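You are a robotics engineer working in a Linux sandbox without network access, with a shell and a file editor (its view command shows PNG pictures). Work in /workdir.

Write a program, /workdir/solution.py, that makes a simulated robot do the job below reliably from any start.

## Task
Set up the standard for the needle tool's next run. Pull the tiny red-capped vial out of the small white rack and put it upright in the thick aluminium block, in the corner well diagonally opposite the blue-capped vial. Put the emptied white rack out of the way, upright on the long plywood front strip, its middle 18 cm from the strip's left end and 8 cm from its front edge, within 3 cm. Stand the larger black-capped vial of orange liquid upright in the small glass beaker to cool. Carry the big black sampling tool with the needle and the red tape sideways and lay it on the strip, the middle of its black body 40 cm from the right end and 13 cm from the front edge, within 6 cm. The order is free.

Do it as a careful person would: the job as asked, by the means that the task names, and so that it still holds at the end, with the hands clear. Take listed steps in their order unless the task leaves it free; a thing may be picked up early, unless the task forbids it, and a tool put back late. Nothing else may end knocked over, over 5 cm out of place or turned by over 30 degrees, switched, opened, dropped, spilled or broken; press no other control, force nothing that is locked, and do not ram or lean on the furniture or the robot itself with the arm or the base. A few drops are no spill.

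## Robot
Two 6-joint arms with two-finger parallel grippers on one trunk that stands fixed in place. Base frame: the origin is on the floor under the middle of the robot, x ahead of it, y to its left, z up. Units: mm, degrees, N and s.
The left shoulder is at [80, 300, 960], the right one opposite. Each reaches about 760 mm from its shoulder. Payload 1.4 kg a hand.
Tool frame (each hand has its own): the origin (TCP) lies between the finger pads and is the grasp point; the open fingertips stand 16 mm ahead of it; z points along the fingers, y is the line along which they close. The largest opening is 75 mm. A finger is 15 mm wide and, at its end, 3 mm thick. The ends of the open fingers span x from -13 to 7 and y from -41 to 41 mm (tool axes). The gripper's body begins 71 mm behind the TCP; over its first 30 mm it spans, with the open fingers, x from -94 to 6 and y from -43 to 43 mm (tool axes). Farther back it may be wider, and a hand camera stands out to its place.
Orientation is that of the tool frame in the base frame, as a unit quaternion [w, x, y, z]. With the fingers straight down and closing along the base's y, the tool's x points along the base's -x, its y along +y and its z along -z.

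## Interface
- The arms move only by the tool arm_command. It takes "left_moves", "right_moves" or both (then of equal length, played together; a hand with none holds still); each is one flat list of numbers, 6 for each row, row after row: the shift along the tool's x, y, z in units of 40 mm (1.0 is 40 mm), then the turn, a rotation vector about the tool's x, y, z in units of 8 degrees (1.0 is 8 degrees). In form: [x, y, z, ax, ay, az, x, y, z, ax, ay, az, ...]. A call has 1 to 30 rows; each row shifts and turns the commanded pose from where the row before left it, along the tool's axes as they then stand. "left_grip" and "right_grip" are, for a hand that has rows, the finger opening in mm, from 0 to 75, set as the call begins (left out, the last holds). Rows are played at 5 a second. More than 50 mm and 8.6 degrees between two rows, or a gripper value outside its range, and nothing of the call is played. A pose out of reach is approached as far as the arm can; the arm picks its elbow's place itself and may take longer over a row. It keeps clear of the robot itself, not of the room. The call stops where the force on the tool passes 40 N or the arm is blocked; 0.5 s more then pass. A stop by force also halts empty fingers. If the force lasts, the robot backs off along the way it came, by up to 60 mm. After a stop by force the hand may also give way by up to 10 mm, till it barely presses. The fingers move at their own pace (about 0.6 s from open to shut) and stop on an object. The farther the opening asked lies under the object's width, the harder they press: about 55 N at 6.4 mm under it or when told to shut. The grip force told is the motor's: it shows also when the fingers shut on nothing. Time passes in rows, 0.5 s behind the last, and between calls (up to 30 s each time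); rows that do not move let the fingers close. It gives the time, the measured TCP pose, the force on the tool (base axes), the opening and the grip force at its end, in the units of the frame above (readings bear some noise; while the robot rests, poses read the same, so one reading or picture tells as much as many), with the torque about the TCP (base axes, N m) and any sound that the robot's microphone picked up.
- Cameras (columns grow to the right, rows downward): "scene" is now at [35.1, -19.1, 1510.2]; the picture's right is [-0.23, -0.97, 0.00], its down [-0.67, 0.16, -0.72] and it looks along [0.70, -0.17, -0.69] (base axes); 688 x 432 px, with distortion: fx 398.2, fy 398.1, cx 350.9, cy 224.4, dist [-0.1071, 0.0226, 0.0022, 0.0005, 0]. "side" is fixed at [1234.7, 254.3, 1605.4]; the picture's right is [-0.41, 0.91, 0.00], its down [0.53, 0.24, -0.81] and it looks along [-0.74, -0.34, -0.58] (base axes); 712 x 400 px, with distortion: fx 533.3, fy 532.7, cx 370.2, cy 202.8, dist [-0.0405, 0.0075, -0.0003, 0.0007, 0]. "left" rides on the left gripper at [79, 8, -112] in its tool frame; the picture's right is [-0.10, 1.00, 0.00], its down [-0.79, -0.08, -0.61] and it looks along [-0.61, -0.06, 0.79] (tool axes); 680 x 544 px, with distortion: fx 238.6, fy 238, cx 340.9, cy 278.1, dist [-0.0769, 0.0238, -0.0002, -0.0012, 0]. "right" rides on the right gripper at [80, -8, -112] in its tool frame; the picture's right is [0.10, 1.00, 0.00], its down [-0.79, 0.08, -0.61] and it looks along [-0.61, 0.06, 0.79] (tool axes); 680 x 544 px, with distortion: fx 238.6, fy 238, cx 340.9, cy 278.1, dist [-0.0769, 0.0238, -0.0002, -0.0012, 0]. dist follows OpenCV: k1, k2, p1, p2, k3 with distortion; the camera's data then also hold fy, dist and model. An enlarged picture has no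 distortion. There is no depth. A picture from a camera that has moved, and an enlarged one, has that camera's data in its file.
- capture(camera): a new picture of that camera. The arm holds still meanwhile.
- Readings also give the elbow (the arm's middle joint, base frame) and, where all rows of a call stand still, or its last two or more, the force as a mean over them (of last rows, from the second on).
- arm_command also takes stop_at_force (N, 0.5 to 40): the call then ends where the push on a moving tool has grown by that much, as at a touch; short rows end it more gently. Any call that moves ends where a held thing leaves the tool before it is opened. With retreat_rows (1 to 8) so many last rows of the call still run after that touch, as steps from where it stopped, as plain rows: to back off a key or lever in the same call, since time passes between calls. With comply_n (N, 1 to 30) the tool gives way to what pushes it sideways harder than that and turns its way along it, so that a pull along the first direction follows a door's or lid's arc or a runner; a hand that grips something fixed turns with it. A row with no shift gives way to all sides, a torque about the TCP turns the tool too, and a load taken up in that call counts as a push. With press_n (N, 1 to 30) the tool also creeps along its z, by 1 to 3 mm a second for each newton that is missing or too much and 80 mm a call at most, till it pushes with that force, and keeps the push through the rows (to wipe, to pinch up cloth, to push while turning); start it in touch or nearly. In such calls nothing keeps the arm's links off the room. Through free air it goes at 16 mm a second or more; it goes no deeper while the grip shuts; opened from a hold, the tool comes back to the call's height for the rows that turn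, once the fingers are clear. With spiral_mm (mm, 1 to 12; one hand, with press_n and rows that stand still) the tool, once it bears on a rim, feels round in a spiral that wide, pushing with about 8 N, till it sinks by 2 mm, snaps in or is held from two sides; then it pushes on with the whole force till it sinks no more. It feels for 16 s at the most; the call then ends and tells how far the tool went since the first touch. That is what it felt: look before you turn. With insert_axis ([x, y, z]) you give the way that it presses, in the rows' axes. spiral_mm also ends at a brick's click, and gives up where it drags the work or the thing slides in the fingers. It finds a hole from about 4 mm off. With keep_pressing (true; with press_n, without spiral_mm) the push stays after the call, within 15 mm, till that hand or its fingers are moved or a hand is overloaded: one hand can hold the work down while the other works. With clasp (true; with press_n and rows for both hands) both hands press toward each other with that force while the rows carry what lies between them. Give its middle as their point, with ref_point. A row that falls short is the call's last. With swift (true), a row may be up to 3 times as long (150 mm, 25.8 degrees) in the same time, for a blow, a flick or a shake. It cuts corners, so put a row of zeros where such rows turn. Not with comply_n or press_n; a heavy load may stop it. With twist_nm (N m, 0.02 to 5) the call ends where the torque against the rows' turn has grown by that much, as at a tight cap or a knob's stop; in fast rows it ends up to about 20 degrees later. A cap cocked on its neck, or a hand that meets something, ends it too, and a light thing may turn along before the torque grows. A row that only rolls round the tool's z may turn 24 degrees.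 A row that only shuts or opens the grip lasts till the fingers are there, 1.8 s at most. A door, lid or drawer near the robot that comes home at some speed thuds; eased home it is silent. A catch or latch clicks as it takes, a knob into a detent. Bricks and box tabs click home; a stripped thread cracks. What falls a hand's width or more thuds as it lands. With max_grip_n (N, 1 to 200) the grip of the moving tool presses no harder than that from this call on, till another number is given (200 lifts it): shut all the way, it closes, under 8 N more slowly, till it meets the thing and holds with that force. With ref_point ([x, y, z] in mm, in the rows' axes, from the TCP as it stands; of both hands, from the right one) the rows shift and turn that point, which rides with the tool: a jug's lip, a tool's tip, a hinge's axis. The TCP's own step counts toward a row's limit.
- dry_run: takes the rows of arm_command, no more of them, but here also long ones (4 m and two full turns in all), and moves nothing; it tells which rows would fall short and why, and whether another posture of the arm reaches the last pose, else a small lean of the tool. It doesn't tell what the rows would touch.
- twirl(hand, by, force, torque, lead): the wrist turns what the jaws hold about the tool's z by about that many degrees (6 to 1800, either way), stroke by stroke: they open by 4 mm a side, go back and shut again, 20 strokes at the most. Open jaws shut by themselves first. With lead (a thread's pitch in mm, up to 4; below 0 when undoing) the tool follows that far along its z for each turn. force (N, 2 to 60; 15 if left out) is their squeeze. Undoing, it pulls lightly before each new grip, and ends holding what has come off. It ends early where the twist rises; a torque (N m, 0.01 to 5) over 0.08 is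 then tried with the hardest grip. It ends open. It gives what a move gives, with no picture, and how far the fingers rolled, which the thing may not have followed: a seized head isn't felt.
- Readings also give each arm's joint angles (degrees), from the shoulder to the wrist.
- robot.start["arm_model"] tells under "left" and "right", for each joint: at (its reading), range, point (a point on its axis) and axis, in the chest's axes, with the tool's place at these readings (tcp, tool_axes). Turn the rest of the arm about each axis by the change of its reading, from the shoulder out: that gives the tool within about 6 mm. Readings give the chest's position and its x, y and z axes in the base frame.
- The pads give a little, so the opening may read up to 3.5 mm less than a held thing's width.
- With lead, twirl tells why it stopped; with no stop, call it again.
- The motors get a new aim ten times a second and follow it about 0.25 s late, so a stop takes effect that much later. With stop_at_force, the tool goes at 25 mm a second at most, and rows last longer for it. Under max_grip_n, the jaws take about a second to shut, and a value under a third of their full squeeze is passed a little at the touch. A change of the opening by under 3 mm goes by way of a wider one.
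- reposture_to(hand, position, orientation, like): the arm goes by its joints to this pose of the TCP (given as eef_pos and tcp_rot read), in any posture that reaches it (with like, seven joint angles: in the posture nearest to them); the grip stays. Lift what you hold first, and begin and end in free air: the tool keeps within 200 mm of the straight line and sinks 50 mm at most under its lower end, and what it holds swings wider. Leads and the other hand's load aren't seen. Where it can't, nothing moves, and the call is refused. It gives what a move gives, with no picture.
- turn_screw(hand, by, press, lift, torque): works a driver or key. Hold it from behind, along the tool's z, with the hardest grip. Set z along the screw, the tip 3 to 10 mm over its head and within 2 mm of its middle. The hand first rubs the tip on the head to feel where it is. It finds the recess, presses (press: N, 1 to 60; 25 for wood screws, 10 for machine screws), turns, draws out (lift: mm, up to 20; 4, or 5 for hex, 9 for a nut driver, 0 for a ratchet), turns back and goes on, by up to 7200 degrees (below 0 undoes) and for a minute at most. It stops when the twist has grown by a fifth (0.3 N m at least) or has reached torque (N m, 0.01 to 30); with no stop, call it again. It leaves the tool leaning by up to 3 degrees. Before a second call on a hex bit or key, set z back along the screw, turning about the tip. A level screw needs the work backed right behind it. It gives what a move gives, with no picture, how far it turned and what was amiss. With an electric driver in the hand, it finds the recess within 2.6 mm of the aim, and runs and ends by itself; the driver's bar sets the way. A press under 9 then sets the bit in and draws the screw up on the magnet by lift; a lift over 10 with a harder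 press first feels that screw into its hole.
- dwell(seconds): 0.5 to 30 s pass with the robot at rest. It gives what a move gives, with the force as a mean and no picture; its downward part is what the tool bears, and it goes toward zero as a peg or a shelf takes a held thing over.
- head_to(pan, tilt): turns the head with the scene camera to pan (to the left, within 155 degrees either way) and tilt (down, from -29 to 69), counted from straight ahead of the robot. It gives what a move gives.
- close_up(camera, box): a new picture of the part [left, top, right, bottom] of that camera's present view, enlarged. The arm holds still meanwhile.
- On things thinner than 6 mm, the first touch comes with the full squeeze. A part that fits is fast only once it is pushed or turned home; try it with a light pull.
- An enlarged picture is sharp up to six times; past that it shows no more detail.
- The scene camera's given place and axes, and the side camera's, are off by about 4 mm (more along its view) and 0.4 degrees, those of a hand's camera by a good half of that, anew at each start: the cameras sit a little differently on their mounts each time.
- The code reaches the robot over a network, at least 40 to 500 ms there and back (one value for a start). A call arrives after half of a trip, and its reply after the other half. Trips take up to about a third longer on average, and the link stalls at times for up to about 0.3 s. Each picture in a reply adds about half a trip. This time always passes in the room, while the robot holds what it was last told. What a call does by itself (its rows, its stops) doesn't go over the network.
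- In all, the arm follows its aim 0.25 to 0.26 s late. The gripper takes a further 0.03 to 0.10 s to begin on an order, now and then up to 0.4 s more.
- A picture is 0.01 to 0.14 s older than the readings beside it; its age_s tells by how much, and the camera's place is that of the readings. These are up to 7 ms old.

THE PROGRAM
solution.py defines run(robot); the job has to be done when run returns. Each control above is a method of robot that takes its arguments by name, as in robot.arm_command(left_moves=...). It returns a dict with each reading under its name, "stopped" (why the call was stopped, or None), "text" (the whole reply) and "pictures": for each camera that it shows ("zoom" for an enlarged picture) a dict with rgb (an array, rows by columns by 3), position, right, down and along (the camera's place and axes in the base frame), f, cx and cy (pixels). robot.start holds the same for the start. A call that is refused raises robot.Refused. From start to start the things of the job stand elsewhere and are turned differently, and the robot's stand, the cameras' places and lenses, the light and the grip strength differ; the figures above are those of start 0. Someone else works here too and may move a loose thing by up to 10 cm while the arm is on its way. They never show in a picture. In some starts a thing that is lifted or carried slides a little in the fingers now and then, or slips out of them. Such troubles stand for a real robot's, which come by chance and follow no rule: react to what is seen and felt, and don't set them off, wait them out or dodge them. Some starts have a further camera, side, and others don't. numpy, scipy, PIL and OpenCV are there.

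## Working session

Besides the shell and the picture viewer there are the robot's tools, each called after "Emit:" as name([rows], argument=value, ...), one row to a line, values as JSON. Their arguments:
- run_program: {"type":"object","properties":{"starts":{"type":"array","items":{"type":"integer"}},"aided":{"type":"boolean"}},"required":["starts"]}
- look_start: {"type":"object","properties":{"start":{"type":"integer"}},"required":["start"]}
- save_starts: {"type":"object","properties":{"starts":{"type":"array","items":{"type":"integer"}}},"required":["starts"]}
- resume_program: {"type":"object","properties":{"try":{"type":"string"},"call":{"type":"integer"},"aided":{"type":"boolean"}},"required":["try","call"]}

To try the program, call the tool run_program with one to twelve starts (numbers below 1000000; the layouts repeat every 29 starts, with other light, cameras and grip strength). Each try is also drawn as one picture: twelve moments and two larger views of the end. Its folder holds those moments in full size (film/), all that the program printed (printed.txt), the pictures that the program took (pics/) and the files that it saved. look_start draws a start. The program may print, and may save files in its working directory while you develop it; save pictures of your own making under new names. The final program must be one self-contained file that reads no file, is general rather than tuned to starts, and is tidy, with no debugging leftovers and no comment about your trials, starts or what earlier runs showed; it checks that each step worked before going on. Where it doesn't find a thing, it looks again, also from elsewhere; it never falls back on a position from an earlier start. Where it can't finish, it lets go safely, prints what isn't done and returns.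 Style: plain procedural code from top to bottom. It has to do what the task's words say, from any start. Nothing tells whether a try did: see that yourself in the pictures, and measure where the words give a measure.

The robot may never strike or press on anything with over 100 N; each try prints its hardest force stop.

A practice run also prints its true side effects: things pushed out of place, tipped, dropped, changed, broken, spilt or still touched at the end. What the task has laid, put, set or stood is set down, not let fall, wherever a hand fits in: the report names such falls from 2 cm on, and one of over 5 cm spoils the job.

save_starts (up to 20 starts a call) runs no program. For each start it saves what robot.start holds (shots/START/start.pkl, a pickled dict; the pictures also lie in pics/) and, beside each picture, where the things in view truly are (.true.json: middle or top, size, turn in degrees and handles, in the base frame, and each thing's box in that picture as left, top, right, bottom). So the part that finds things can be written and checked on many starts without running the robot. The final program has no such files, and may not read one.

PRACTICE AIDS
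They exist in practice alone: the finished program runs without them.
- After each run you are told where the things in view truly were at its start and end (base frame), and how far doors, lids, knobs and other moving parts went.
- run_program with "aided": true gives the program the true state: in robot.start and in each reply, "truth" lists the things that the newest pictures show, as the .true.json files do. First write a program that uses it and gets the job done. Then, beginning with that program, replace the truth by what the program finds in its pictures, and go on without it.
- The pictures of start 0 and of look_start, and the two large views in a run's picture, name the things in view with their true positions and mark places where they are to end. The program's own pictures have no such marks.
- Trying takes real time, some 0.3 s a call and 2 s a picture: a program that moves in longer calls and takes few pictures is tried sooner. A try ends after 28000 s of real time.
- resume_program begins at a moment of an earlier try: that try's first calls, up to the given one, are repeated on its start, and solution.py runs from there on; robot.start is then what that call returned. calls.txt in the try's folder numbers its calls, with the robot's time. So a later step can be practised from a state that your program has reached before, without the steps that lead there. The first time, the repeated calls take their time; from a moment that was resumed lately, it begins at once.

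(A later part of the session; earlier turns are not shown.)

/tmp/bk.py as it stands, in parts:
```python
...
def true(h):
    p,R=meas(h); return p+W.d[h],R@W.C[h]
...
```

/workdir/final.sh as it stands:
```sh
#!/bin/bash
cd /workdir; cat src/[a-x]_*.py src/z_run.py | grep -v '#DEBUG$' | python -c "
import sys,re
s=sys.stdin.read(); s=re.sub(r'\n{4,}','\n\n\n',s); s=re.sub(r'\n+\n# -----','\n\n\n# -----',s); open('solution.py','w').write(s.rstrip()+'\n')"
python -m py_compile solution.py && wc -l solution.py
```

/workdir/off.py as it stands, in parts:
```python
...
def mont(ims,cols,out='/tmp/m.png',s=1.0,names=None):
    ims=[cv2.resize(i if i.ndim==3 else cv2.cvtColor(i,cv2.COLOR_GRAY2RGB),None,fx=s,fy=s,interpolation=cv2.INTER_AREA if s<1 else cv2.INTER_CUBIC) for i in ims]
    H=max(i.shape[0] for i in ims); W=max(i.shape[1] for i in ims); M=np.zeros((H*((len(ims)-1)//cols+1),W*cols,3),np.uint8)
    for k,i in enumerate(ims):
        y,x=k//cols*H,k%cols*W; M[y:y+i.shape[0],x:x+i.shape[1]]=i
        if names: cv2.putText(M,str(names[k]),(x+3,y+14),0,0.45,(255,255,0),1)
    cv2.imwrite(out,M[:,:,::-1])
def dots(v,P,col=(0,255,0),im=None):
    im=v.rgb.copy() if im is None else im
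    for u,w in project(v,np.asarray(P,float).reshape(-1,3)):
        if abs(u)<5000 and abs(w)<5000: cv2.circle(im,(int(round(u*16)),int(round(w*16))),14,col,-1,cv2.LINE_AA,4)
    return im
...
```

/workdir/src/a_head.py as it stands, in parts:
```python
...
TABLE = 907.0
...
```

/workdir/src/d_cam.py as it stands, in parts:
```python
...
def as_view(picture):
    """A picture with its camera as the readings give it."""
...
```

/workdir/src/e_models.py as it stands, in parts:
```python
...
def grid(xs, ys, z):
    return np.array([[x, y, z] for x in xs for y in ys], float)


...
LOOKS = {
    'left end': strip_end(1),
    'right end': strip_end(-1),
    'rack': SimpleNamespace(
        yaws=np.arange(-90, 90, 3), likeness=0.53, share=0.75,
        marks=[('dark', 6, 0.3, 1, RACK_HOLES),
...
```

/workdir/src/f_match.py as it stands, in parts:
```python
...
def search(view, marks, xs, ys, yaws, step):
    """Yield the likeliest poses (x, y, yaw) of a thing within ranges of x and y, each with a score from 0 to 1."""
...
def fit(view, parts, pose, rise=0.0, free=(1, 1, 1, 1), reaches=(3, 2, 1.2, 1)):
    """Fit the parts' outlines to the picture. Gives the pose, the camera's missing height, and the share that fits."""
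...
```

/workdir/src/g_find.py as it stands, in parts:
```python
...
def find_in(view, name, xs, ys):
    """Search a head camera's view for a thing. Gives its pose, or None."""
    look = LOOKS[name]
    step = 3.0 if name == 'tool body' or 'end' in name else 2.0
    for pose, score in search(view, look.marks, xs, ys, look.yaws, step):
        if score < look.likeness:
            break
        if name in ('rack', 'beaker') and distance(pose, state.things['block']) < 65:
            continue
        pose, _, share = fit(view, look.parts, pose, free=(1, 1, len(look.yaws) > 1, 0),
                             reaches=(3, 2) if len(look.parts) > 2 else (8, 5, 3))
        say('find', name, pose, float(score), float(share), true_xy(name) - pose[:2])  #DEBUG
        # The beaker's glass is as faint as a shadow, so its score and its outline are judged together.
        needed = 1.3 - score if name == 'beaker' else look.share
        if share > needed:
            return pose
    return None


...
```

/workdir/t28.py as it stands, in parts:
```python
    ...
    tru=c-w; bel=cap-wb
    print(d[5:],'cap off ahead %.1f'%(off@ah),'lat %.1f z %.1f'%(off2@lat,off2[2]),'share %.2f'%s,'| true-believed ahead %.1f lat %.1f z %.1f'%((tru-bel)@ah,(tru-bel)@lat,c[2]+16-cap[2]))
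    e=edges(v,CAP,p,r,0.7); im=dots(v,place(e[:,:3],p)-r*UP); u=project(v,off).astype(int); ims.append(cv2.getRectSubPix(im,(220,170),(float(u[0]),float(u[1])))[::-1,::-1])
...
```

Emit:
run_program(starts=[159,160,161,162,163,164,165,166,167,168,179,181])

```text
start 159: the program ran to its end; ended at 453 s after 197 calls; force stops 0; side effects: none; picture: runs/048_start159/film.png
truly, at the start (base frame, mm): red-capped standard vial middle [617.0, 426.0, 926.0], turned -90.0 degrees; front right well of the vial block top [673.0, 95.0, 926.0], turned -90.0 degrees; reaction vial middle [580.0, 220.0, 942.0], turned -90.0 degrees; small beaker middle [584.0, 111.0, 944.0], turned -66.0 degrees; white vial rack middle [653.0, 408.0, 915.0], turned -90.0 degrees; plywood front strip top [671.0, -85.0, 907.0], turned -90.0 degrees; needle sampling tool middle [683.0, -182.0, 948.0], turned -11.0 degrees; syringe plunger middle [642.0, -121.0, 931.0], slid to 0.0 (shut 0.0, open 30.0); solvent vial middle [678.0, -123.0, 961.0], turned -11.0 degrees; solvent vial cap middle [679.0, -117.0, 961.0], turned -11.0 degrees; solvent vial middle [730.0, -133.0, 961.0], turned -11.0 degrees; vial cap middle [617.0, 426.0, 942.0], turned -90.0 degrees; solvent vial cap middle [731.0, -127.0, 961.0], turned -11.0 degrees
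truly, at the end (base frame, mm): red-capped standard vial middle [674.0, 95.0, 942.0], turned -135.0 degrees; front right well of the vial block top [673.0, 95.0, 926.0], turned -90.0 degrees; reaction vial middle [588.0, 106.0, 946.0], turned -101.0 degrees; small beaker middle [584.0, 111.0, 944.0], turned -66.0 degrees; white vial rack middle [619.0, 372.0, 915.0], turned -90.0 degrees; plywood front strip top [671.0, -85.0, 907.0], turned -90.0 degrees; needle sampling tool middle [643.0, -354.0, 948.0], turned 0.0 degrees
truly, parts that move: syringe plunger slides from 0 (shut) to 30 (open) mm: 0 at the start, 0 to 0 on the way, -0 at the end; heat knob turns from 0 (shut) to 270 (open) degrees: 0 at the start, 0 to 0 on the way, 0 at the end; hotplate power switch turns from -12 (shut) to 12 (open) degrees: 12 at the start, 12 to 12 on the way, 12 at the end
Trouble with putting the emptied rack away: the rack is not where it was.
All is done.

start 160: the program ran to its end; ended at 401 s after 194 calls; force stops 0; side effects: none; picture: runs/048_start160/film.png
truly, at the start (base frame, mm): red-capped standard vial middle [644.0, 380.0, 926.0], turned -90.0 degrees; front right well of the vial block top [673.0, 45.0, 926.0], turned -90.0 degrees; reaction vial middle [580.0, 170.0, 942.0], turned -90.0 degrees; small beaker middle [569.0, 57.0, 944.0], turned -33.0 degrees; white vial rack middle [680.0, 362.0, 915.0], turned -90.0 degrees; needle sampling tool middle [707.0, -237.0, 948.0], turned 19.0 degrees; syringe plunger middle [641.0, -205.0, 931.0], slid to 0.0 (shut 0.0, open 30.0); solvent vial middle [673.0, -189.0, 961.0], turned 19.0 degrees; solvent vial cap middle [671.0, -183.0, 961.0], turned 19.0 degrees; solvent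 vial middle [724.0, -172.0, 961.0], turned 19.0 degrees; solvent vial cap middle [722.0, -166.0, 961.0], turned 19.0 degrees; vial cap middle [644.0, 380.0, 942.0], turned -90.0 degrees; lab wipe cloth middle [703.0, 698.0, 872.0]
truly, at the end (base frame, mm): front right well of the vial block top [673.0, 45.0, 926.0], turned -90.0 degrees; reaction vial middle [573.0, 49.0, 946.0], turned -102.0 degrees; small beaker middle [569.0, 57.0, 944.0], turned -33.0 degrees; white vial rack middle [620.0, 321.0, 915.0], turned -90.0 degrees; plywood front strip top [671.0, -135.0, 907.0], turned -90.0 degrees; needle sampling tool middle [645.0, -391.0, 948.0], turned 0.0 degrees
truly, parts that move: syringe plunger slides from 0 (shut) to 30 (open) mm: 0 at the start, 0 to 0 on the way, 0 at the end; hotplate power switch turns from -12 (shut) to 12 (open) degrees: 12 at the start, 12 to 12 on the way, 12 at the end; chromatograph power switch turns from -12 (shut) to 12 (open) degrees: 12 at the start, 12 to 12 on the way, 12 at the end; heat knob turns from 0 (shut) to 270 (open) degrees: 0 at the start, 0 to 0 on the way, 0 at the end
All is done.

start 161: the program ran to its end; ended at 356 s after 190 calls; force stops 0; side effects: none; picture: runs/048_start161/film.png
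truly, at the start (base frame, mm): red-capped standard vial middle [550.0, 406.0, 926.0], turned -90.0 degrees; front right well of the vial block top [573.0, 95.0, 926.0], turned -90.0 degrees; reaction vial middle [480.0, 220.0, 942.0], turned -90.0 degrees; small beaker middle [470.0, 47.0, 944.0], turned 126.0 degrees; white vial rack middle [586.0, 388.0, 915.0], turned -90.0 degrees; plywood front strip top [571.0, -85.0, 907.0], turned -90.0 degrees; needle sampling tool middle [560.0, -200.0, 948.0], turned 180.0 degrees; solvent vial cap middle [523.0, -263.0, 961.0], turned 180.0 degrees; solvent vial middle [523.0, -257.0, 961.0], turned 180.0 degrees; solvent vial cap middle [576.0, -263.0, 961.0], turned 180.0 degrees; solvent vial middle [576.0, -257.0, 961.0], turned 180.0 degrees; syringe plunger middle [612.0, -252.0, 931.0], slid to 0.0 (shut 0.0, open 30.0); vial cap middle [550.0, 406.0, 942.0], turned -90.0 degrees; lab wipe cloth middle [603.0, 748.0, 872.0]; reaction vial cap middle [480.0, 220.0, 975.0], turned -90.0 degrees
truly, at the end (base frame, mm): red-capped standard vial middle [574.0, 95.0, 942.0], turned -124.0 degrees; front right well of the vial block top [573.0, 95.0, 926.0], turned -90.0 degrees; reaction vial middle [471.0, 45.0, 946.0], turned -111.0 degrees; small beaker middle [470.0, 46.0, 944.0], turned 126.0 degrees; white vial rack middle [518.0, 372.0, 915.0], turned -90.0 degrees; plywood front strip top [571.0, -85.0, 907.0], turned -90.0 degrees; needle sampling tool middle [591.0, -302.0, 948.0], turned 180.0 degrees; solvent vial cap middle [554.0, -365.0, 961.0], turned 180.0 degrees; solvent vial middle [554.0, -358.0, 961.0], turned 180.0 degrees; solvent vial cap middle [605.0, -365.0, 961.0], turned 180.0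 degrees; solvent vial middle [605.0, -359.0, 961.0], turned 180.0 degrees
truly, parts that move: syringe plunger slides from 0 (shut) to 30 (open) mm: 0 at the start, 0 to 0 on the way, 0 at the end; hotplate power switch turns from -12 (shut) to 12 (open) degrees: 12 at the start, 12 to 12 on the way, 12 at the end; heat knob turns from 0 (shut) to 270 (open) degrees: 0 at the start, 0 to 0 on the way, 0 at the end; stir knob turns from 0 (shut) to 270 (open) degrees: 0 at the start, 0 to 0 on the way, 0 at the end
Trouble with putting the emptied rack away: stopped in row 8 (left hand): the held thing left the tool; the commanded pose is now the measured one.
Trouble with putting the emptied rack away: the rack is not where it was.
All is done.

start 162: the program ran to its end; ended at 350 s after 167 calls; force stops 0; side effects: none; picture: runs/048_start162/film.png
truly, at the start (base frame, mm): red-capped standard vial middle [665.0, 335.0, 926.0], turned -90.0 degrees; front right well of the vial block top [623.0, 95.0, 926.0], turned -90.0 degrees; reaction vial middle [530.0, 220.0, 942.0], turned -90.0 degrees; small beaker middle [548.0, 70.0, 944.0], turned 146.0 degrees; white vial rack middle [701.0, 317.0, 915.0], turned -90.0 degrees; needle sampling tool middle [584.0, -189.0, 948.0], turned -1.0 degrees; syringe plunger middle [532.0, -137.0, 931.0], slid to 0.0 (shut 0.0, open 30.0); solvent vial middle [568.0, -132.0, 961.0], turned -1.0 degrees; solvent vial cap middle [568.0, -126.0, 961.0], turned -1.0 degrees; solvent vial middle [621.0, -133.0, 961.0], turned -1.0 degrees; solvent vial cap middle [621.0, -126.0, 961.0], turned -1.0 degrees; lab wipe cloth middle [653.0, 748.0, 872.0]; reaction vial cap middle [530.0, 220.0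, 975.0], turned -90.0 degrees
truly, at the end (base frame, mm): front right well of the vial block top [623.0, 95.0, 926.0], turned -90.0 degrees; reaction vial middle [547.0, 66.0, 946.0], turned -106.0 degrees; small beaker middle [548.0, 70.0, 944.0], turned 146.0 degrees; white vial rack middle [576.0, 369.0, 915.0], turned -90.0 degrees; plywood front strip top [621.0, -85.0, 907.0], turned -90.0 degrees; needle sampling tool middle [594.0, -344.0, 948.0], turned -1.0 degrees
truly, parts that move: syringe plunger slides from 0 (shut) to 30 (open) mm: 0 at the start, 0 to 0 on the way, 0 at the end; heat knob turns from 0 (shut) to 270 (open) degrees: 0 at the start, 0 to 0 on the way, 0 at the end; hotplate power switch turns from -12 (shut) to 12 (open) degrees: 12 at the start, 12 to 12 on the way, 12 at the end; stir knob turns from 0 (shut) to 270 (open) degrees: 0 at the start, 0 to 0 on the way, 0 at the end; chromatograph power switch turns from -12 (shut) to 12 (open) degrees: 12 at the start, 12 to 12 on the way, 12 at the end
All is done.

start 163: the program ran to its end; ended at 349 s after 172 calls; force stops 0; side effects: none; picture: runs/048_start163/film.png
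truly, at the start (base frame, mm): red-capped standard vial middle [668.0, 327.0, 926.0], turned -90.0 degrees; front right well of the vial block top [623.0, 145.0, 926.0], turned -90.0 degrees; reaction vial middle [530.0, 270.0, 942.0], turned -90.0 degrees; small beaker middle [532.0, 181.0, 944.0], turned 161.0 degrees; white vial rack middle [704.0, 309.0, 915.0], turned -90.0 degrees; plywood front strip top [621.0, -35.0, 907.0], turned -90.0 degrees; needle sampling tool middle [584.0, -115.0, 948.0], turned -179.0 degrees; reaction vial cap middle [530.0, 270.0, 975.0], turned -90.0 degrees; solvent vial cap middle [548.0, -178.0, 961.0], turned -179.0 degrees; vial cap middle [668.0, 327.0, 942.0], turned -90.0 degrees; aluminum vial block middle [650.0, 190.0, 927.0], turned -90.0 degrees; solvent vial middle [548.0, -172.0, 961.0], turned -179.0 degrees; vial cap middle [677.0, 235.0, 958.0], turned -90.0 degrees; solvent vial cap middle [601.0, -178.0, 961.0], turned -179.0 degrees; solvent vial middle [601.0, -171.0, 961.0], turned -179.0 degrees; syringe plunger middle [637.0, -166.0, 931.0], slid to 0.0 (shut 0.0, open 30.0)
truly, at the end (base frame, mm): red-capped standard vial middle [623.0, 145.0, 942.0], turned -140.0 degrees; front right well of the vial block top [623.0, 145.0, 926.0], turned -90.0 degrees; reaction vial middle [543.0, 177.0, 946.0], turned -99.0 degrees; small beaker middle [532.0, 181.0, 944.0], turned 161.0 degrees; white vial rack middle [599.0, 419.0, 915.0], turned -89.0 degrees; plywood front strip top [621.0, -35.0, 907.0], turned -90.0 degrees; needle sampling tool middle [664.0, -245.0, 948.0], turned -180.0 degrees
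truly, parts that move: syringe plunger slides from 0 (shut) to 30 (open) mm: 0 at the start, 0 to 0 on the way, 0 at the end; hotplate power switch turns from -12 (shut) to 12 (open) degrees: 12 at the start, 12 to 12 on the way, 12 at the end; heat knob turns from 0 (shut) to 270 (open) degrees: 0 at the start, 0 to 0 on the way, 0 at the end; stir knob turns from 0 (shut) to 270 (open) degrees: 0 at the start, 0 to 0 on the way, 0 at the end
All is done.

start 164: the program ran to its end; ended at 401 s after 182 calls; force stops 0; side effects: none; picture: runs/048_start164/film.png
truly, at the start (base frame, mm): red-capped standard vial middle [570.0, 461.0, 926.0], turned -90.0 degrees; front right well of the vial block top [623.0, 145.0, 926.0], turned -90.0 degrees; reaction vial middle [530.0, 270.0, 942.0], turned -90.0 degrees; small beaker middle [526.0, 153.0, 944.0], turned -70.0 degrees; white vial rack middle [606.0, 443.0, 915.0], turned -90.0 degrees; plywood front strip top [621.0, -35.0, 907.0], turned -90.0 degrees; needle sampling tool middle [624.0, -122.0, 948.0], turned 8.0 degrees; syringe plunger middle [565.0, -78.0, 931.0], slid to 0.0 (shut 0.0, open 30.0); solvent vial middle [600.0, -68.0, 961.0], turned 8.0 degrees; solvent vial cap middle [599.0, -62.0, 961.0], turned 8.0 degrees; solvent vial middle [653.0, -61.0, 961.0], turned 8.0 degrees; vial cap middle [570.0, 461.0, 942.0], turned -90.0 degrees; solvent vial cap middle [652.0, -54.0, 961.0], turned 8.0 degrees; reaction vial cap middle [530.0, 270.0, 975.0], turned -90.0 degrees
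truly, at the end (base frame, mm): red-capped standard vial middle [623.0, 145.0, 942.0], turned -139.0 degrees; front right well of the vial block top [623.0, 145.0, 926.0], turned -90.0 degrees; reaction vial middle [528.0, 150.0, 946.0], turned -104.0 degrees; small beaker middle [526.0, 153.0, 944.0], turned -70.0 degrees; white vial rack middle [567.0, 422.0, 915.0], turned -90.0 degrees; plywood front strip top [621.0, -35.0, 907.0], turned -90.0 degrees; needle sampling tool middle [596.0, -292.0, 948.0], turned 0.0 degrees
truly, parts that move: syringe plunger slides from 0 (shut) to 30 (open) mm: 0 at the start, 0 to 0 on the way, 0 at the end; heat knob turns from 0 (shut) to 270 (open) degrees: 0 at the start, 0 to 0 on the way, 0 at the end; hotplate power switch turns from -12 (shut) to 12 (open) degrees: 12 at the start, 12 to 12 on the way, 12 at the end
All is done.

start 165: the program ran to its end; ended at 316 s after 152 calls; force stops 0; side effects: none; picture: runs/048_start165/film.png
truly, at the start (base frame, mm): red-capped standard vial middle [606.0, 371.0, 926.0], turned -90.0 degrees; front right well of the vial block top [573.0, 45.0, 926.0], turned -90.0 degrees; reaction vial middle [480.0, 170.0, 942.0], turned -90.0 degrees; small beaker middle [470.0, 31.0, 944.0], turned 86.0 degrees; white vial rack middle [642.0, 353.0, 915.0], turned -90.0 degrees; plywood front strip top [571.0, -135.0, 907.0], turned -90.0 degrees; needle sampling tool middle [593.0, -235.0, 948.0], turned 168.0 degrees; reaction vial cap middle [480.0, 170.0, 975.0], turned -90.0 degrees; solvent vial cap middle [544.0, -289.0, 961.0], turned 168.0 degrees; solvent vial middle [545.0, -282.0, 961.0], turned 168.0 degrees; solvent vial cap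 middle [595.0, -300.0, 961.0], turned 168.0 degrees; solvent vial middle [597.0, -294.0, 961.0], turned 168.0 degrees; vial cap middle [606.0, 371.0, 942.0], turned -90.0 degrees; syringe plunger middle [633.0, -297.0, 931.0], slid to 0.0 (shut 0.0, open 30.0); aluminum vial block middle [600.0, 90.0, 927.0], turned -90.0 degrees; sample vial middle [627.0, 135.0, 942.0], turned -90.0 degrees
truly, at the end (base frame, mm): red-capped standard vial middle [574.0, 44.0, 942.0], turned -123.0 degrees; front right well of the vial block top [573.0, 45.0, 926.0], turned -90.0 degrees; reaction vial middle [471.0, 26.0, 946.0], turned -106.0 degrees; small beaker middle [470.0, 31.0, 944.0], turned 86.0 degrees; white vial rack middle [522.0, 324.0, 915.0], turned -90.0 degrees; plywood front strip top [571.0, -135.0, 907.0], turned -90.0 degrees; needle sampling tool middle [586.0, -358.0, 948.0], turned -180.0 degrees; solvent vial cap middle [549.0, -421.0, 961.0], turned -180.0 degrees; solvent vial middle [549.0, -414.0, 961.0], turned -180.0 degrees; solvent vial cap middle [602.0, -420.0, 961.0], turned -180.0 degrees; solvent vial middle [602.0, -414.0, 961.0], turned -180.0 degrees; lab wipe cloth middle [603.0, 698.0, 872.0]
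truly, parts that move: syringe plunger slides from 0 (shut) to 30 (open) mm: 0 at the start, 0 to 0 on the way, 0 at the end; hotplate power switch turns from -12 (shut) to 12 (open) degrees: 12 at the start, 12 to 12 on the way, 12 at the end; chromatograph power switch turns from -12 (shut) to 12 (open) degrees: 12 at the start, 12 to 12 on the way, 12 at the end; heat knob turns from 0 (shut) to 270 (open) degrees: 0 at the start, 0 to 0 on the way, 0 at the end
All is done.

start 166: the program ran to its end; ended at 336 s after 161 calls; force stops 0; side effects: none; picture: runs/048_start166/film.png
truly, at the start (base frame, mm): red-capped standard vial middle [475.0, 342.0, 926.0], turned -90.0 degrees; front right well of the vial block top [573.0, 95.0, 926.0], turned -90.0 degrees; reaction vial middle [480.0, 220.0, 942.0], turned -90.0 degrees; small beaker middle [509.0, 98.0, 944.0], turned 72.0 degrees; white vial rack middle [511.0, 324.0, 915.0], turned -90.0 degrees; plywood front strip top [571.0, -85.0, 907.0], turned -90.0 degrees; needle sampling tool middle [553.0, -209.0, 948.0], turned 170.0 degrees; solvent vial cap middle [506.0, -265.0, 961.0], turned 170.0 degrees; solvent vial middle [507.0, -258.0, 961.0], turned 170.0 degrees; solvent vial cap middle [558.0, -274.0, 961.0], turned 170.0 degrees; solvent vial middle [559.0, -268.0, 961.0], turned 170.0 degrees; vial cap middle [475.0, 342.0, 942.0], turned -90.0 degrees; lab wipe cloth middle [603.0, 748.0, 872.0]; reaction vial cap middle [480.0, 220.0, 975.0], turned -90.0 degrees
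truly, at the end (base frame, mm): red-capped standard vial middle [574.0, 94.0, 942.0], turned -123.0 degrees; front right well of the vial block top [573.0, 95.0, 926.0], turned -90.0 degrees; reaction vial middle [505.0, 93.0, 946.0], turned -103.0 degrees; small beaker middle [509.0, 97.0, 944.0], turned 73.0 degrees; white vial rack middle [523.0, 370.0, 915.0], turned -90.0 degrees; plywood front strip top [571.0, -85.0, 907.0], turned -90.0 degrees; needle sampling tool middle [587.0, -292.0, 948.0], turned 180.0 degrees; solvent vial cap middle [549.0, -355.0, 961.0], turned -180.0 degrees; solvent vial middle [549.0, -349.0, 961.0], turned -180.0 degrees; solvent vial cap middle [602.0, -355.0, 961.0], turned -180.0 degrees
truly, parts that move: hotplate power switch turns from -12 (shut) to 12 (open) degrees: 12 at the start, 12 to 12 on the way, 12 at the end; stir knob turns from 0 (shut) to 270 (open) degrees: 0 at the start, 0 to 0 on the way, 0 at the end
All is done.

start 167: the program ran to its end; ended at 409 s after 195 calls; force stops 0; side effects: none; picture: runs/048_start167/film.png
truly, at the start (base frame, mm): red-capped standard vial middle [650.0, 479.0, 926.0], turned -90.0 degrees; front right well of the vial block top [623.0, 145.0, 926.0], turned -90.0 degrees; reaction vial middle [530.0, 270.0, 942.0], turned -90.0 degrees; small beaker middle [519.0, 153.0, 944.0], turned 15.0 degrees; white vial rack middle [686.0, 461.0, 915.0], turned -90.0 degrees; plywood front strip top [621.0, -35.0, 907.0], turned -90.0 degrees; needle sampling tool middle [658.0, -157.0, 948.0], turned 10.0 degrees; syringe plunger middle [597.0, -116.0, 931.0], slid to 0.0 (shut 0.0, open 30.0); solvent vial middle [632.0, -104.0,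 961.0], turned 10.0 degrees; solvent vial cap middle [631.0, -98.0, 961.0], turned 10.0 degrees; solvent vial middle [684.0, -95.0, 961.0], turned 10.0 degrees; solvent vial cap middle [683.0, -88.0, 961.0], turned 10.0 degrees; vial cap middle [650.0, 479.0, 942.0], turned -90.0 degrees; reaction vial cap middle [530.0, 270.0, 975.0], turned -90.0 degrees; lab wipe cloth middle [653.0, 798.0, 872.0]
truly, at the end (base frame, mm): front right well of the vial block top [623.0, 145.0, 926.0], turned -90.0 degrees; reaction vial middle [525.0, 150.0, 946.0], turned -105.0 degrees; small beaker middle [519.0, 153.0, 944.0], turned 15.0 degrees; white vial rack middle [574.0, 418.0, 915.0], turned -90.0 degrees; plywood front strip top [621.0, -35.0, 907.0], turned -90.0 degrees; needle sampling tool middle [599.0, -302.0, 948.0], turned 0.0 degrees
truly, parts that move: syringe plunger slides from 0 (shut) to 30 (open) mm: 0 at the start, 0 to 0 on the way, 0 at the end; chromatograph power switch turns from -12 (shut) to 12 (open) degrees: 12 at the start, 12 to 12 on the way, 12 at the end; heat knob turns from 0 (shut) to 270 (open) degrees: 0 at the start, 0 to 0 on the way, 0 at the end; purge key slides from 0 (shut) to 2 (open) mm: -0 at the start, -0 to -0 on the way, -0 at the end; hotplate power switch turns from -12 (shut) to 12 (open) degrees: 12 at the start, 12 to 12 on the way, 12 at the end
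All is done.

start 168: the program ran to its end; ended at 335 s after 167 calls; force stops 0; side effects: none; picture: runs/048_start168/film.png
truly, at the start (base frame, mm): red-capped standard vial middle [686.0, 367.0, 926.0], turned -90.0 degrees; front right well of the vial block top [623.0, 95.0, 926.0], turned -90.0 degrees; reaction vial middle [530.0, 220.0, 942.0], turned -90.0 degrees; small beaker middle [545.0, 148.0, 944.0], turned -98.0 degrees; white vial rack middle [722.0, 349.0, 915.0], turned -90.0 degrees; plywood front strip top [621.0, -85.0, 907.0], turned -90.0 degrees; needle sampling tool middle [610.0, -154.0, 948.0], turned 177.0 degrees; solvent vial cap middle [570.0, -215.0, 961.0], turned 177.0 degrees; solvent vial middle [570.0, -209.0, 961.0], turned 177.0 degrees; solvent vial cap middle [623.0, -218.0, 961.0], turned 177.0 degrees; solvent vial middle [623.0, -211.0, 961.0], turned 177.0 degrees; syringe plunger middle [660.0, -208.0, 931.0], slid to 0.0 (shut 0.0, open 30.0); lab wipe cloth middle [653.0, 748.0, 872.0]
truly, at the end (base frame, mm): red-capped standard vial middle [624.0, 95.0, 942.0], turned -97.0 degrees; front right well of the vial block top [623.0, 95.0, 926.0], turned -90.0 degrees; reaction vial middle [546.0, 148.0, 946.0], turned -76.0 degrees; small beaker middle [545.0, 148.0, 944.0], turned -98.0 degrees; white vial rack middle [566.0, 368.0, 915.0], turned -90.0 degrees; plywood front strip top [621.0, -85.0, 907.0], turned -90.0 degrees; needle sampling tool middle [636.0, -300.0, 948.0], turned 180.0 degrees; solvent vial cap middle [599.0, -363.0, 961.0], turned 180.0 degrees
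truly, parts that move: syringe plunger slides from 0 (shut) to 30 (open) mm: 0 at the start, 0 to 0 on the way, 0 at the end; hotplate power switch turns from -12 (shut) to 12 (open) degrees: 12 at the start, 12 to 12 on the way, 12 at the end; heat knob turns from 0 (shut) to 270 (open) degrees: 0 at the start, 0 to 0 on the way, 0 at the end; chromatograph power switch turns from -12 (shut) to 12 (open) degrees: 12 at the start, 12 to 12 on the way, 12 at the end; stir knob turns from 0 (shut) to 270 (open) degrees: 0 at the start, 0 to 0 on the way, 0 at the end
All is done.

start 179: the program ran to its end; ended at 447 s after 193 calls; force stops 0; side effects: none; picture: runs/048_start179/film.png
truly, at the start (base frame, mm): red-capped standard vial middle [612.0, 345.0, 926.0], turned -90.0 degrees; front right well of the vial block top [523.0, 95.0, 926.0], turned -90.0 degrees; reaction vial middle [430.0, 220.0, 942.0], turned -90.0 degrees; small beaker middle [450.0, 75.0, 944.0], turned -52.0 degrees; white vial rack middle [648.0, 327.0, 915.0], turned -90.0 degrees; plywood front strip top [521.0, -85.0, 907.0], turned -90.0 degrees; needle sampling tool middle [528.0, -214.0, 948.0], turned -2.0 degrees; reaction vial cap middle [430.0, 220.0, 975.0], turned -90.0 degrees; syringe plunger middle [477.0, -161.0, 931.0], slid to 0.0 (shut 0.0, open 30.0); solvent vial middle [514.0, -157.0, 961.0], turned -2.0 degrees; aluminum vial block middle [550.0, 140.0, 927.0], turned -90.0 degrees; solvent vial cap middle [514.0, -151.0, 961.0], turned -2.0 degrees; sample vial middle [577.0, 185.0, 942.0], turned -90.0 degrees; vial cap middle [577.0, 185.0, 958.0], turned -90.0 degrees; solvent vial middle [567.0, -159.0, 961.0], turned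 -2.0 degrees; vial cap middle [612.0, 345.0, 942.0], turned -90.0 degrees
truly, at the end (base frame, mm): front right well of the vial block top [523.0, 95.0, 926.0], turned -90.0 degrees; reaction vial middle [452.0, 73.0, 946.0], turned -108.0 degrees; small beaker middle [450.0, 75.0, 944.0], turned -52.0 degrees; white vial rack middle [474.0, 372.0, 915.0], turned -90.0 degrees; plywood front strip top [521.0, -85.0, 907.0], turned -90.0 degrees; needle sampling tool middle [493.0, -350.0, 948.0], turned -1.0 degrees; syringe plunger middle [442.0, -298.0, 931.0], slid to 0.0 (shut 0.0, open 30.0); solvent vial middle [478.0, -293.0, 961.0], turned 0.0 degrees; lab wipe cloth middle [553.0, 748.0, 872.0]; solvent vial cap middle [478.0, -287.0, 961.0], turned 0.0 degrees; solvent vial middle [532.0, -294.0, 961.0], turned 0.0 degrees
truly, parts that move: syringe plunger slides from 0 (shut) to 30 (open) mm: 0 at the start, 0 to 0 on the way, 0 at the end; heat knob turns from 0 (shut) to 270 (open) degrees: 0 at the start, 0 to 0 on the way, 0 at the end; hotplate power switch turns from -12 (shut) to 12 (open) degrees: 12 at the start, 12 to 12 on the way, 12 at the end; stir knob turns from 0 (shut) to 270 (open) degrees: 0 at the start, 0 to 0 on the way, 0 at the end; chromatograph power switch turns from -12 (shut) to 12 (open) degrees: 12 at the start, 12 to 12 on the way, 12 at the end
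All is done.

start 181: the program ran to its end; ended at 337 s after 169 calls; force stops 0; side effects: none; picture: runs/048_start181/film.png
truly, at the start (base frame, mm): red-capped standard vial middle [566.0, 361.0, 926.0], turned -90.0 degrees; front right well of the vial block top [623.0, 45.0, 926.0], turned -90.0 degrees; reaction vial middle [530.0, 170.0, 942.0], turned -90.0 degrees; small beaker middle [534.0, 104.0, 944.0], turned 108.0 degrees; white vial rack middle [602.0, 343.0, 915.0], turned -90.0 degrees; plywood front strip top [621.0, -135.0, 907.0], turned -90.0 degrees; needle sampling tool middle [679.0, -214.0, 948.0], turned -172.0 degrees; solvent vial middle [651.0, -275.0, 961.0], turned -172.0 degrees; solvent vial cap middle [652.0, -282.0, 961.0], turned -172.0 degrees; solvent vial middle [703.0, -268.0, 961.0], turned -172.0 degrees; solvent vial cap middle [704.0, -274.0, 961.0], turned -172.0 degrees; vial cap middle [566.0, 361.0, 942.0], turned -90.0 degrees; lab wipe cloth middle [653.0, 698.0, 872.0]
truly, at the end (base frame, mm): red-capped standard vial middle [623.0, 45.0, 942.0], turned -108.0 degrees; front right well of the vial block top [623.0, 45.0, 926.0], turned -90.0 degrees; reaction vial middle [532.0, 105.0, 946.0], turned -49.0 degrees; small beaker middle [534.0, 104.0, 944.0], turned 108.0 degrees; white vial rack middle [568.0, 321.0, 915.0], turned -90.0 degrees; plywood front strip top [621.0, -135.0, 907.0], turned -90.0 degrees; needle sampling tool middle [643.0, -347.0, 948.0], turned -179.0 degrees; solvent vial cap middle [607.0, -410.0, 961.0], turned -179.0 degrees; solvent vial middle [607.0, -404.0, 961.0], turned -179.0 degrees
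truly, parts that move: hotplate power switch turns from -12 (shut) to 12 (open) degrees: 12 at the start, 12 to 12 on the way, 12 at the end; heat knob turns from 0 (shut) to 270 (open) degrees: 0 at the start, 0 to 0 on the way, 0 at the end
All is done.
```

```bash
cd /workdir; cat > t46.py <<'EOF'
exec(open('/workdir/off.py').read())
import json
from multiprocessing import Pool
TR={}
for d in glob.glob('shots/*'):
    for f in glob.glob(d+'/pics/*.true.json'):
        j=json.load(open(f)); j=j if isinstance(j,list) else j.get('things',j.get('truth'))
        for t in j: TR.setdefault(int(d.split('/')[1])%29,{})[t['name']]=np.array(t.get('centre') or t['top'],float)
def load(f):
    j=json.load(open(f[:-4]+'.json')); j['rgb']=cv2.imread(f)[:,:,::-1].copy(); v=as_view(j); v.camera='scene'; return v
def ends(d):
    st=TR[int(d.split('start')[1])%29]['front right well of the vial block'][:2]-[2,180]
    return st+[-131,635],st+[-131,-645]
def cand(v,name,xs,ys):
    look=LOOKS[name]
    for pose,score in search(v,look.marks,xs,ys,look.yaws,3.0):
        if score<look.likeness: break
        p,_,s=fit(v,look.parts,pose,free=(1,1,1,0),reaches=(8,5,3))
        if s>look.share: return pose,p,float(score),float(s)
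def job(d):
    fs=sorted(glob.glob(d+'/pics/*_scene.png')); L,R=ends(d)
    a=cand(load(fs[1]),'left end',(300,700),(250,900))
    if a is None: return d,None,None
    x,y=a[1][0],a[1][1]-1280
    b=cand(load(fs[2]),'right end',(x-20,x+20),(y-45,y+45))
    return d,(a[0][:2]-L,a[1][:2]-L,a[1][2],a[2],a[3]),b and (b[0][:2]-R,b[1][:2]-R,b[1][2],b[2],b[3])
DS=[d for r in ('031','033','043','044','045','046','048') for d in sorted(glob.glob('runs/%s_start*'%r))]
if __name__=='__main__':
    with Pool(2) as P: R=P.map(job,DS)
    for d,a,b in R:
        if a is None or b is None or abs(a[1]).max()>9 or abs(b[1]).max()>14: print(d[5:],*[c and '%s %s yaw %.1f s %.2f h %.2f'%c for c in (a,b)],sep=' | ')
    ok=[(a,b) for d,a,b in R if a and b]
    print(len(R),'left',np.median([a[1] for a,b in ok],0),np.std([a[1] for a,b in ok],0),'right',np.median([b[1] for a,b in ok],0),np.std([b[1] for a,b in ok],0))
    np.set_printoptions(precision=2); print(np.sort([a[3] for a,b in ok])[:6],np.sort([a[4] for a,b in ok])[:6],np.sort([b[3] for a,b in ok])[:6],np.sort([b[4] for a,b in ok])[:6])
    d='runs/048_start163'; fs=sorted(glob.glob(d+'/pics/*_scene.png')); ims=[]
    r=[r for r in R if r[0]==d][0]
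    for f,E,c,s in zip(fs[1:3],ends(d),r[1:],(1,-1)):
        v=load(f); P=lambda o:np.r_[grid([0],-s*np.arange(0,700,25),TABLE),grid(np.arange(0,300,25),[0],TABLE)]+np.r_[E+o,0]
        im=dots(v,P(0)); ims.append(dots(v,P(c[1]),(255,0,0),im) if c else im)
    mont(ims,2,s=0.95)
EOF
timeout 570 python t46.py
```

```text
031_start104 | [-4. 12.] [ 2.5 10.7] yaw -0.4 s 0.99 h 0.95 | [-5.5 -4.3] [ 0.4 -4.3] yaw -0.1 s 0.76 h 0.65
031_start108 | [-14.  -6.] [-6.4 -0.3] yaw -0.0 s 0.99 h 0.62 | [-5.4 14.7] [-0.1 17.9] yaw 0.2 s 0.84 h 0.60
033_start114 | [-17.  12.] [-9.4 12.3] yaw 0.2 s 1.00 h 0.99 | [-2.4  9.3] [ 3.1 12.3] yaw 0.2 s 0.88 h 0.82
033_start117 | [-16.   1.] [-10.6   3.3] yaw 0.3 s 1.00 h 0.94 | [2.4 9.3] [-3.7  5.9] yaw 0.3 s 0.95 h 0.81
033_start120 | [-1.  6.] [5.1 6.4] yaw -0.3 s 0.84 h 0.85 | [24.1 -5.6] [33.5 -5.2] yaw 0.2 s 0.57 h 0.59
033_start122 | [-10.   8.] [-2.3 10.1] yaw -0.1 s 1.00 h 0.98 | [-1.3 10.1] [5.  5.8] yaw 0.2 s 0.83 h 0.84
043_start100 | [14. 14.] [13.3 19.2] yaw -0.2 s 0.94 h 0.67 | [20.3 -7.8] [ 17.2 -14.1] yaw 0.3 s 0.87 h 0.64
043_start108 | [-14.  -6.] [-6.4 -0.2] yaw -0.0 s 0.99 h 0.62 | [-5.4 14.8] [-0.1 18. ] yaw 0.2 s 0.85 h 0.61
043_start13 | [5. 8.] [11.2  7.1] yaw -0.2 s 0.99 h 0.90 | [  3.2 -13.9] [  7.8 -10.5] yaw 0.1 s 0.85 h 0.82
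043_start23 | [-19. -15.] [-11.  -11.1] yaw -0.2 s 1.00 h 0.98 | [-13.   12.9] [-18.7  10.4] yaw -0.3 s 0.88 h 0.60
043_start34 | [-9. -6.] [-9.  -5.1] yaw -0.2 s 1.00 h 0.61 | [-11.    6.9] [-9.4 14.5] yaw -0.1 s 0.68 h 0.63
043_start71 | [-16.  -1.] [-9.6  0.1] yaw -0.0 s 1.00 h 0.87 | [-2.6 18.1] [-6.7 15.9] yaw -0.0 s 0.79 h 0.82
044_start126 | [-19.  -3.] [-12.5   2.3] yaw 0.4 s 1.00 h 0.93 | [-8.5 14.3] [-2.2 15.3] yaw 0.2 s 0.93 h 0.80
044_start130 | [ 9. 18.] [ 6. 16.] yaw -0.2 s 1.00 h 0.92 | [13. -8.] [11.9 -3.4] yaw 0.2 s 0.96 h 0.83
044_start132 | [-11.   6.] [-6.2  4.2] yaw -0.3 s 0.98 h 0.76 | [-5.2  7.2] [-5.2 16.9] yaw -0.5 s 0.79 h 0.82
044_start133 | [-4. -6.] [ -4.7 -11.8] yaw 0.0 s 0.95 h 0.63 | [-6.7 15.2] [-11.2  11.3] yaw -0.2 s 0.88 h 0.59
044_start134 | [-13.   1.] [-7.9 -1.7] yaw -0.1 s 0.98 h 0.89 | [-12.9  13.3] [-7.3 14.4] yaw -0.2 s 0.94 h 0.85
045_start139 | [-16. -12.] [-10.2  -7.9] yaw 0.6 s 0.95 h 0.93 | [-15.2   1.1] [-7.6  4.3] yaw 0.4 s 0.77 h 0.83
046_start150 | [18.  6.] [ 8.9 11.3] yaw -0.3 s 0.91 h 0.89 | [ 6.9 -6.7] [ 8. -5.] yaw 0.1 s 0.70 h 0.81
046_start151 | [-10.  14.] [-3.4 15.2] yaw 0.2 s 1.00 h 0.97 | [0.6 6.2] [9.1 2.9] yaw 0.4 s 0.83 h 0.85
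046_start158 | [-16.   5.] [-7.8  9. ] yaw -0.1 s 0.99 h 0.93 | [-0.8 18. ] [ 1.9 15.5] yaw -0.0 s 0.85 h 0.81
046_start172 | [-23. -15.] [-16.4 -10.5] yaw 0.4 s 1.00 h 0.60 | [-3.4 28.5] [-9.5 25.8] yaw 0.2 s 0.82 h 0.58
048_start161 | [-8. 15.] [-2.  11.5] yaw -0.2 s 0.94 h 0.95 | [-1.   2.5] [2.1 6.8] yaw -0.1 s 0.86 h 0.85
048_start162 | [-4. -3.] [-8.2 -9.5] yaw 0.0 s 1.00 h 0.83 | [-16.2   8.5] [-11.6  13.2] yaw -0.2 s 0.95 h 0.58
048_start163 | [23. -5.] [22.1 -9. ] yaw 0.5 s 0.83 h 0.65 | [23.1  6. ] [21.6  1.9] yaw 0.3 s 0.83 h 0.65
048_start164 | [-16.  10.] [-9.1  7.3] yaw -0.1 s 1.00 h 0.92 | [-2.1 19.3] [-1.6 17.7] yaw -0.2 s 0.95 h 0.81
048_start167 | [-13.   7.] [-6.5 12.5] yaw 0.3 s 1.00 h 0.90 | [ 9.5 12.5] [ 7.  10.4] yaw 0.5 s 0.96 h 0.78
84 left [-2.8  2.7] [6.2 6. ] right [-0.5  4.4] [7.2 8. ]
[0.83 0.84 0.89 0.9  0.9  0.91] [0.6  0.6  0.61 0.62 0.62 0.63] [0.57 0.68 0.69 0.7  0.7  0.71] [0.58 0.58 0.59 0.59 0.6  0.6 ]
```

View /tmp/m.png

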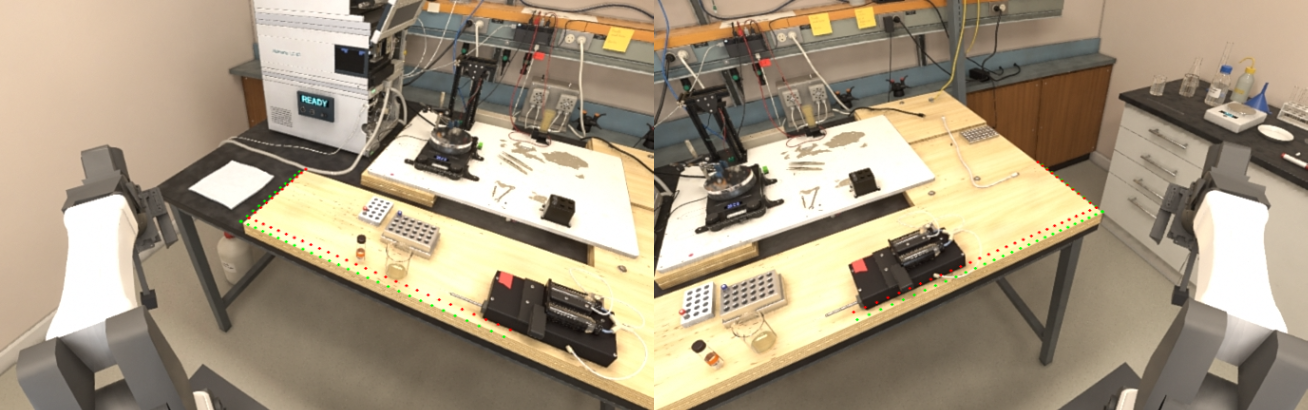

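```bash
cd /workdir; cat > t47.py <<'EOF'
exec(open('t46.py').read().split("if __name__")[0])
OPT=((8,5,3),(30,8,5,3),(30,15,8,5,3),(36,30,15,8,5,3))
def job(d):
    fs=sorted(glob.glob(d+'/pics/*_scene.png')); L,R=ends(d); out=[]
    for f,E,name in ((fs[1],L,'left end'),(fs[2],R,'right end')):
        v=load(f); look=LOOKS[name]
        xs,ys=((300,700),(250,900)) if name=='left end' else ((E[0]-25,E[0]+25),(E[1]-45,E[1]+45))
        pose,score=next(search(v,look.marks,xs,ys,look.yaws,3.0)); o=[]
        for reaches in OPT:
            a=[fit(v,look.parts,p,free=(1,1,1,0),reaches=reaches) for p in (pose,np.r_[E+[30,0],0])]
            o.append(np.r_[a[0][0][:2]-E,a[0][2],a[1][0][:2]-E,a[1][2]])
        out.append(o)
    return out
if __name__=='__main__':
    with Pool(2) as P: R=np.array(P.map(job,DS))
    np.set_printoptions(precision=2)
    for e in (0,1):
        for k,o in enumerate(OPT):
            r=R[:,e,k]; print(e,str(o).ljust(22),'x max',np.sort(r[:,0])[-3:].round(),'min %.0f'%r[:,0].min(),'|y| %.0f'%abs(r[:,1]).max(),'share %.2f'%r[:,2].min(),'| seeded on top edge: stuck',int((abs(r[:,3]-R[:,e,-1,0])>8).sum()))
    print(R[DS.index('runs/048_start163'),:,:,:2].round().tolist())
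EOF
timeout 570 python t47.py
```

```text
0 (8, 5, 3)              x max [11. 13. 22.] min -16 |y| 19 share 0.60 | seeded on top edge: stuck 84
0 (30, 8, 5, 3)          x max [ 9. 11. 13.] min -16 |y| 19 share 0.60 | seeded on top edge: stuck 2
0 (30, 15, 8, 5, 3)      x max [ 9. 11. 13.] min -16 |y| 19 share 0.60 | seeded on top edge: stuck 2
0 (36, 30, 15, 8, 5, 3)  x max [ 9. 11. 13.] min -16 |y| 19 share 0.60 | seeded on top edge: stuck 0
1 (8, 5, 3)              x max [12. 17. 22.] min -19 |y| 26 share 0.58 | seeded on top edge: stuck 84
1 (30, 8, 5, 3)          x max [ 9. 12. 17.] min -19 |y| 26 share 0.58 | seeded on top edge: stuck 2
1 (30, 15, 8, 5, 3)      x max [ 9. 12. 17.] min -19 |y| 26 share 0.58 | seeded on top edge: stuck 2
1 (36, 30, 15, 8, 5, 3)  x max [ 9. 12. 17.] min -19 |y| 26 share 0.58 | seeded on top edge: stuck 0
[[[22.0, -9.0], [-6.0, -10.0], [-6.0, -10.0], [-6.0, -10.0]], [[22.0, 2.0], [-7.0, 2.0], [-7.0, 2.0], [-7.0, 2.0]]]
```

```bash
cd /workdir; python - <<'EOF'
def sub(f,a,b):
    s=open(f).read(); assert s.count(a)==1,(f,a,s.count(a)); open(f,'w').write(s.replace(a,b))
sub('src/g_find.py',"""    for pose, score in search(view, look.marks, xs, ys, look.yaws, step):
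        if score < look.likeness:""","""    reaches = (3, 2) if len(look.parts) > 2 else (8, 5, 3)
    if 'end' in name:
        # In shade the strip's top edge may pass for its bottom edge, so the fit begins wide enough to take in both.
        reaches = (36, 30, 15) + reaches
    for pose, score in search(view, look.marks, xs, ys, look.yaws, step):
        if score < look.likeness:""")
sub('src/g_find.py',"""free=(1, 1, len(look.yaws) > 1, 0),
                             reaches=(3, 2) if len(look.parts) > 2 else (8, 5, 3))""","""free=(1, 1, len(look.yaws) > 1, 0), reaches=reaches)""")
EOF
./final.sh; cp solution.py old/final_5.py; rm -rf old/src_final_5; cp -r src old/src_final_5; diff old/final_4.py solution.py; awk 'length>120' solution.py; grep -n -E "DEBUG|DBG|say\(|truth|open\(|pickle|fault|tell\(|snap\(|FAULTS|ONLY" solution.py
```

```text
1340 solution.py
672a673,676
>     reaches = (3, 2) if len(look.parts) > 2 else (8, 5, 3)
>     if 'end' in name:
>         # In shade the strip's top edge may pass for its bottom edge, so the fit begins wide enough to take in both.
>         reaches = (36, 30, 15) + reaches
678,679c682
<         pose, _, share = fit(view, look.parts, pose, free=(1, 1, len(look.yaws) > 1, 0),
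<                              reaches=(3, 2) if len(look.parts) > 2 else (8, 5, 3))
---
>         pose, _, share = fit(view, look.parts, pose, free=(1, 1, len(look.yaws) > 1, 0), reaches=reaches)
```

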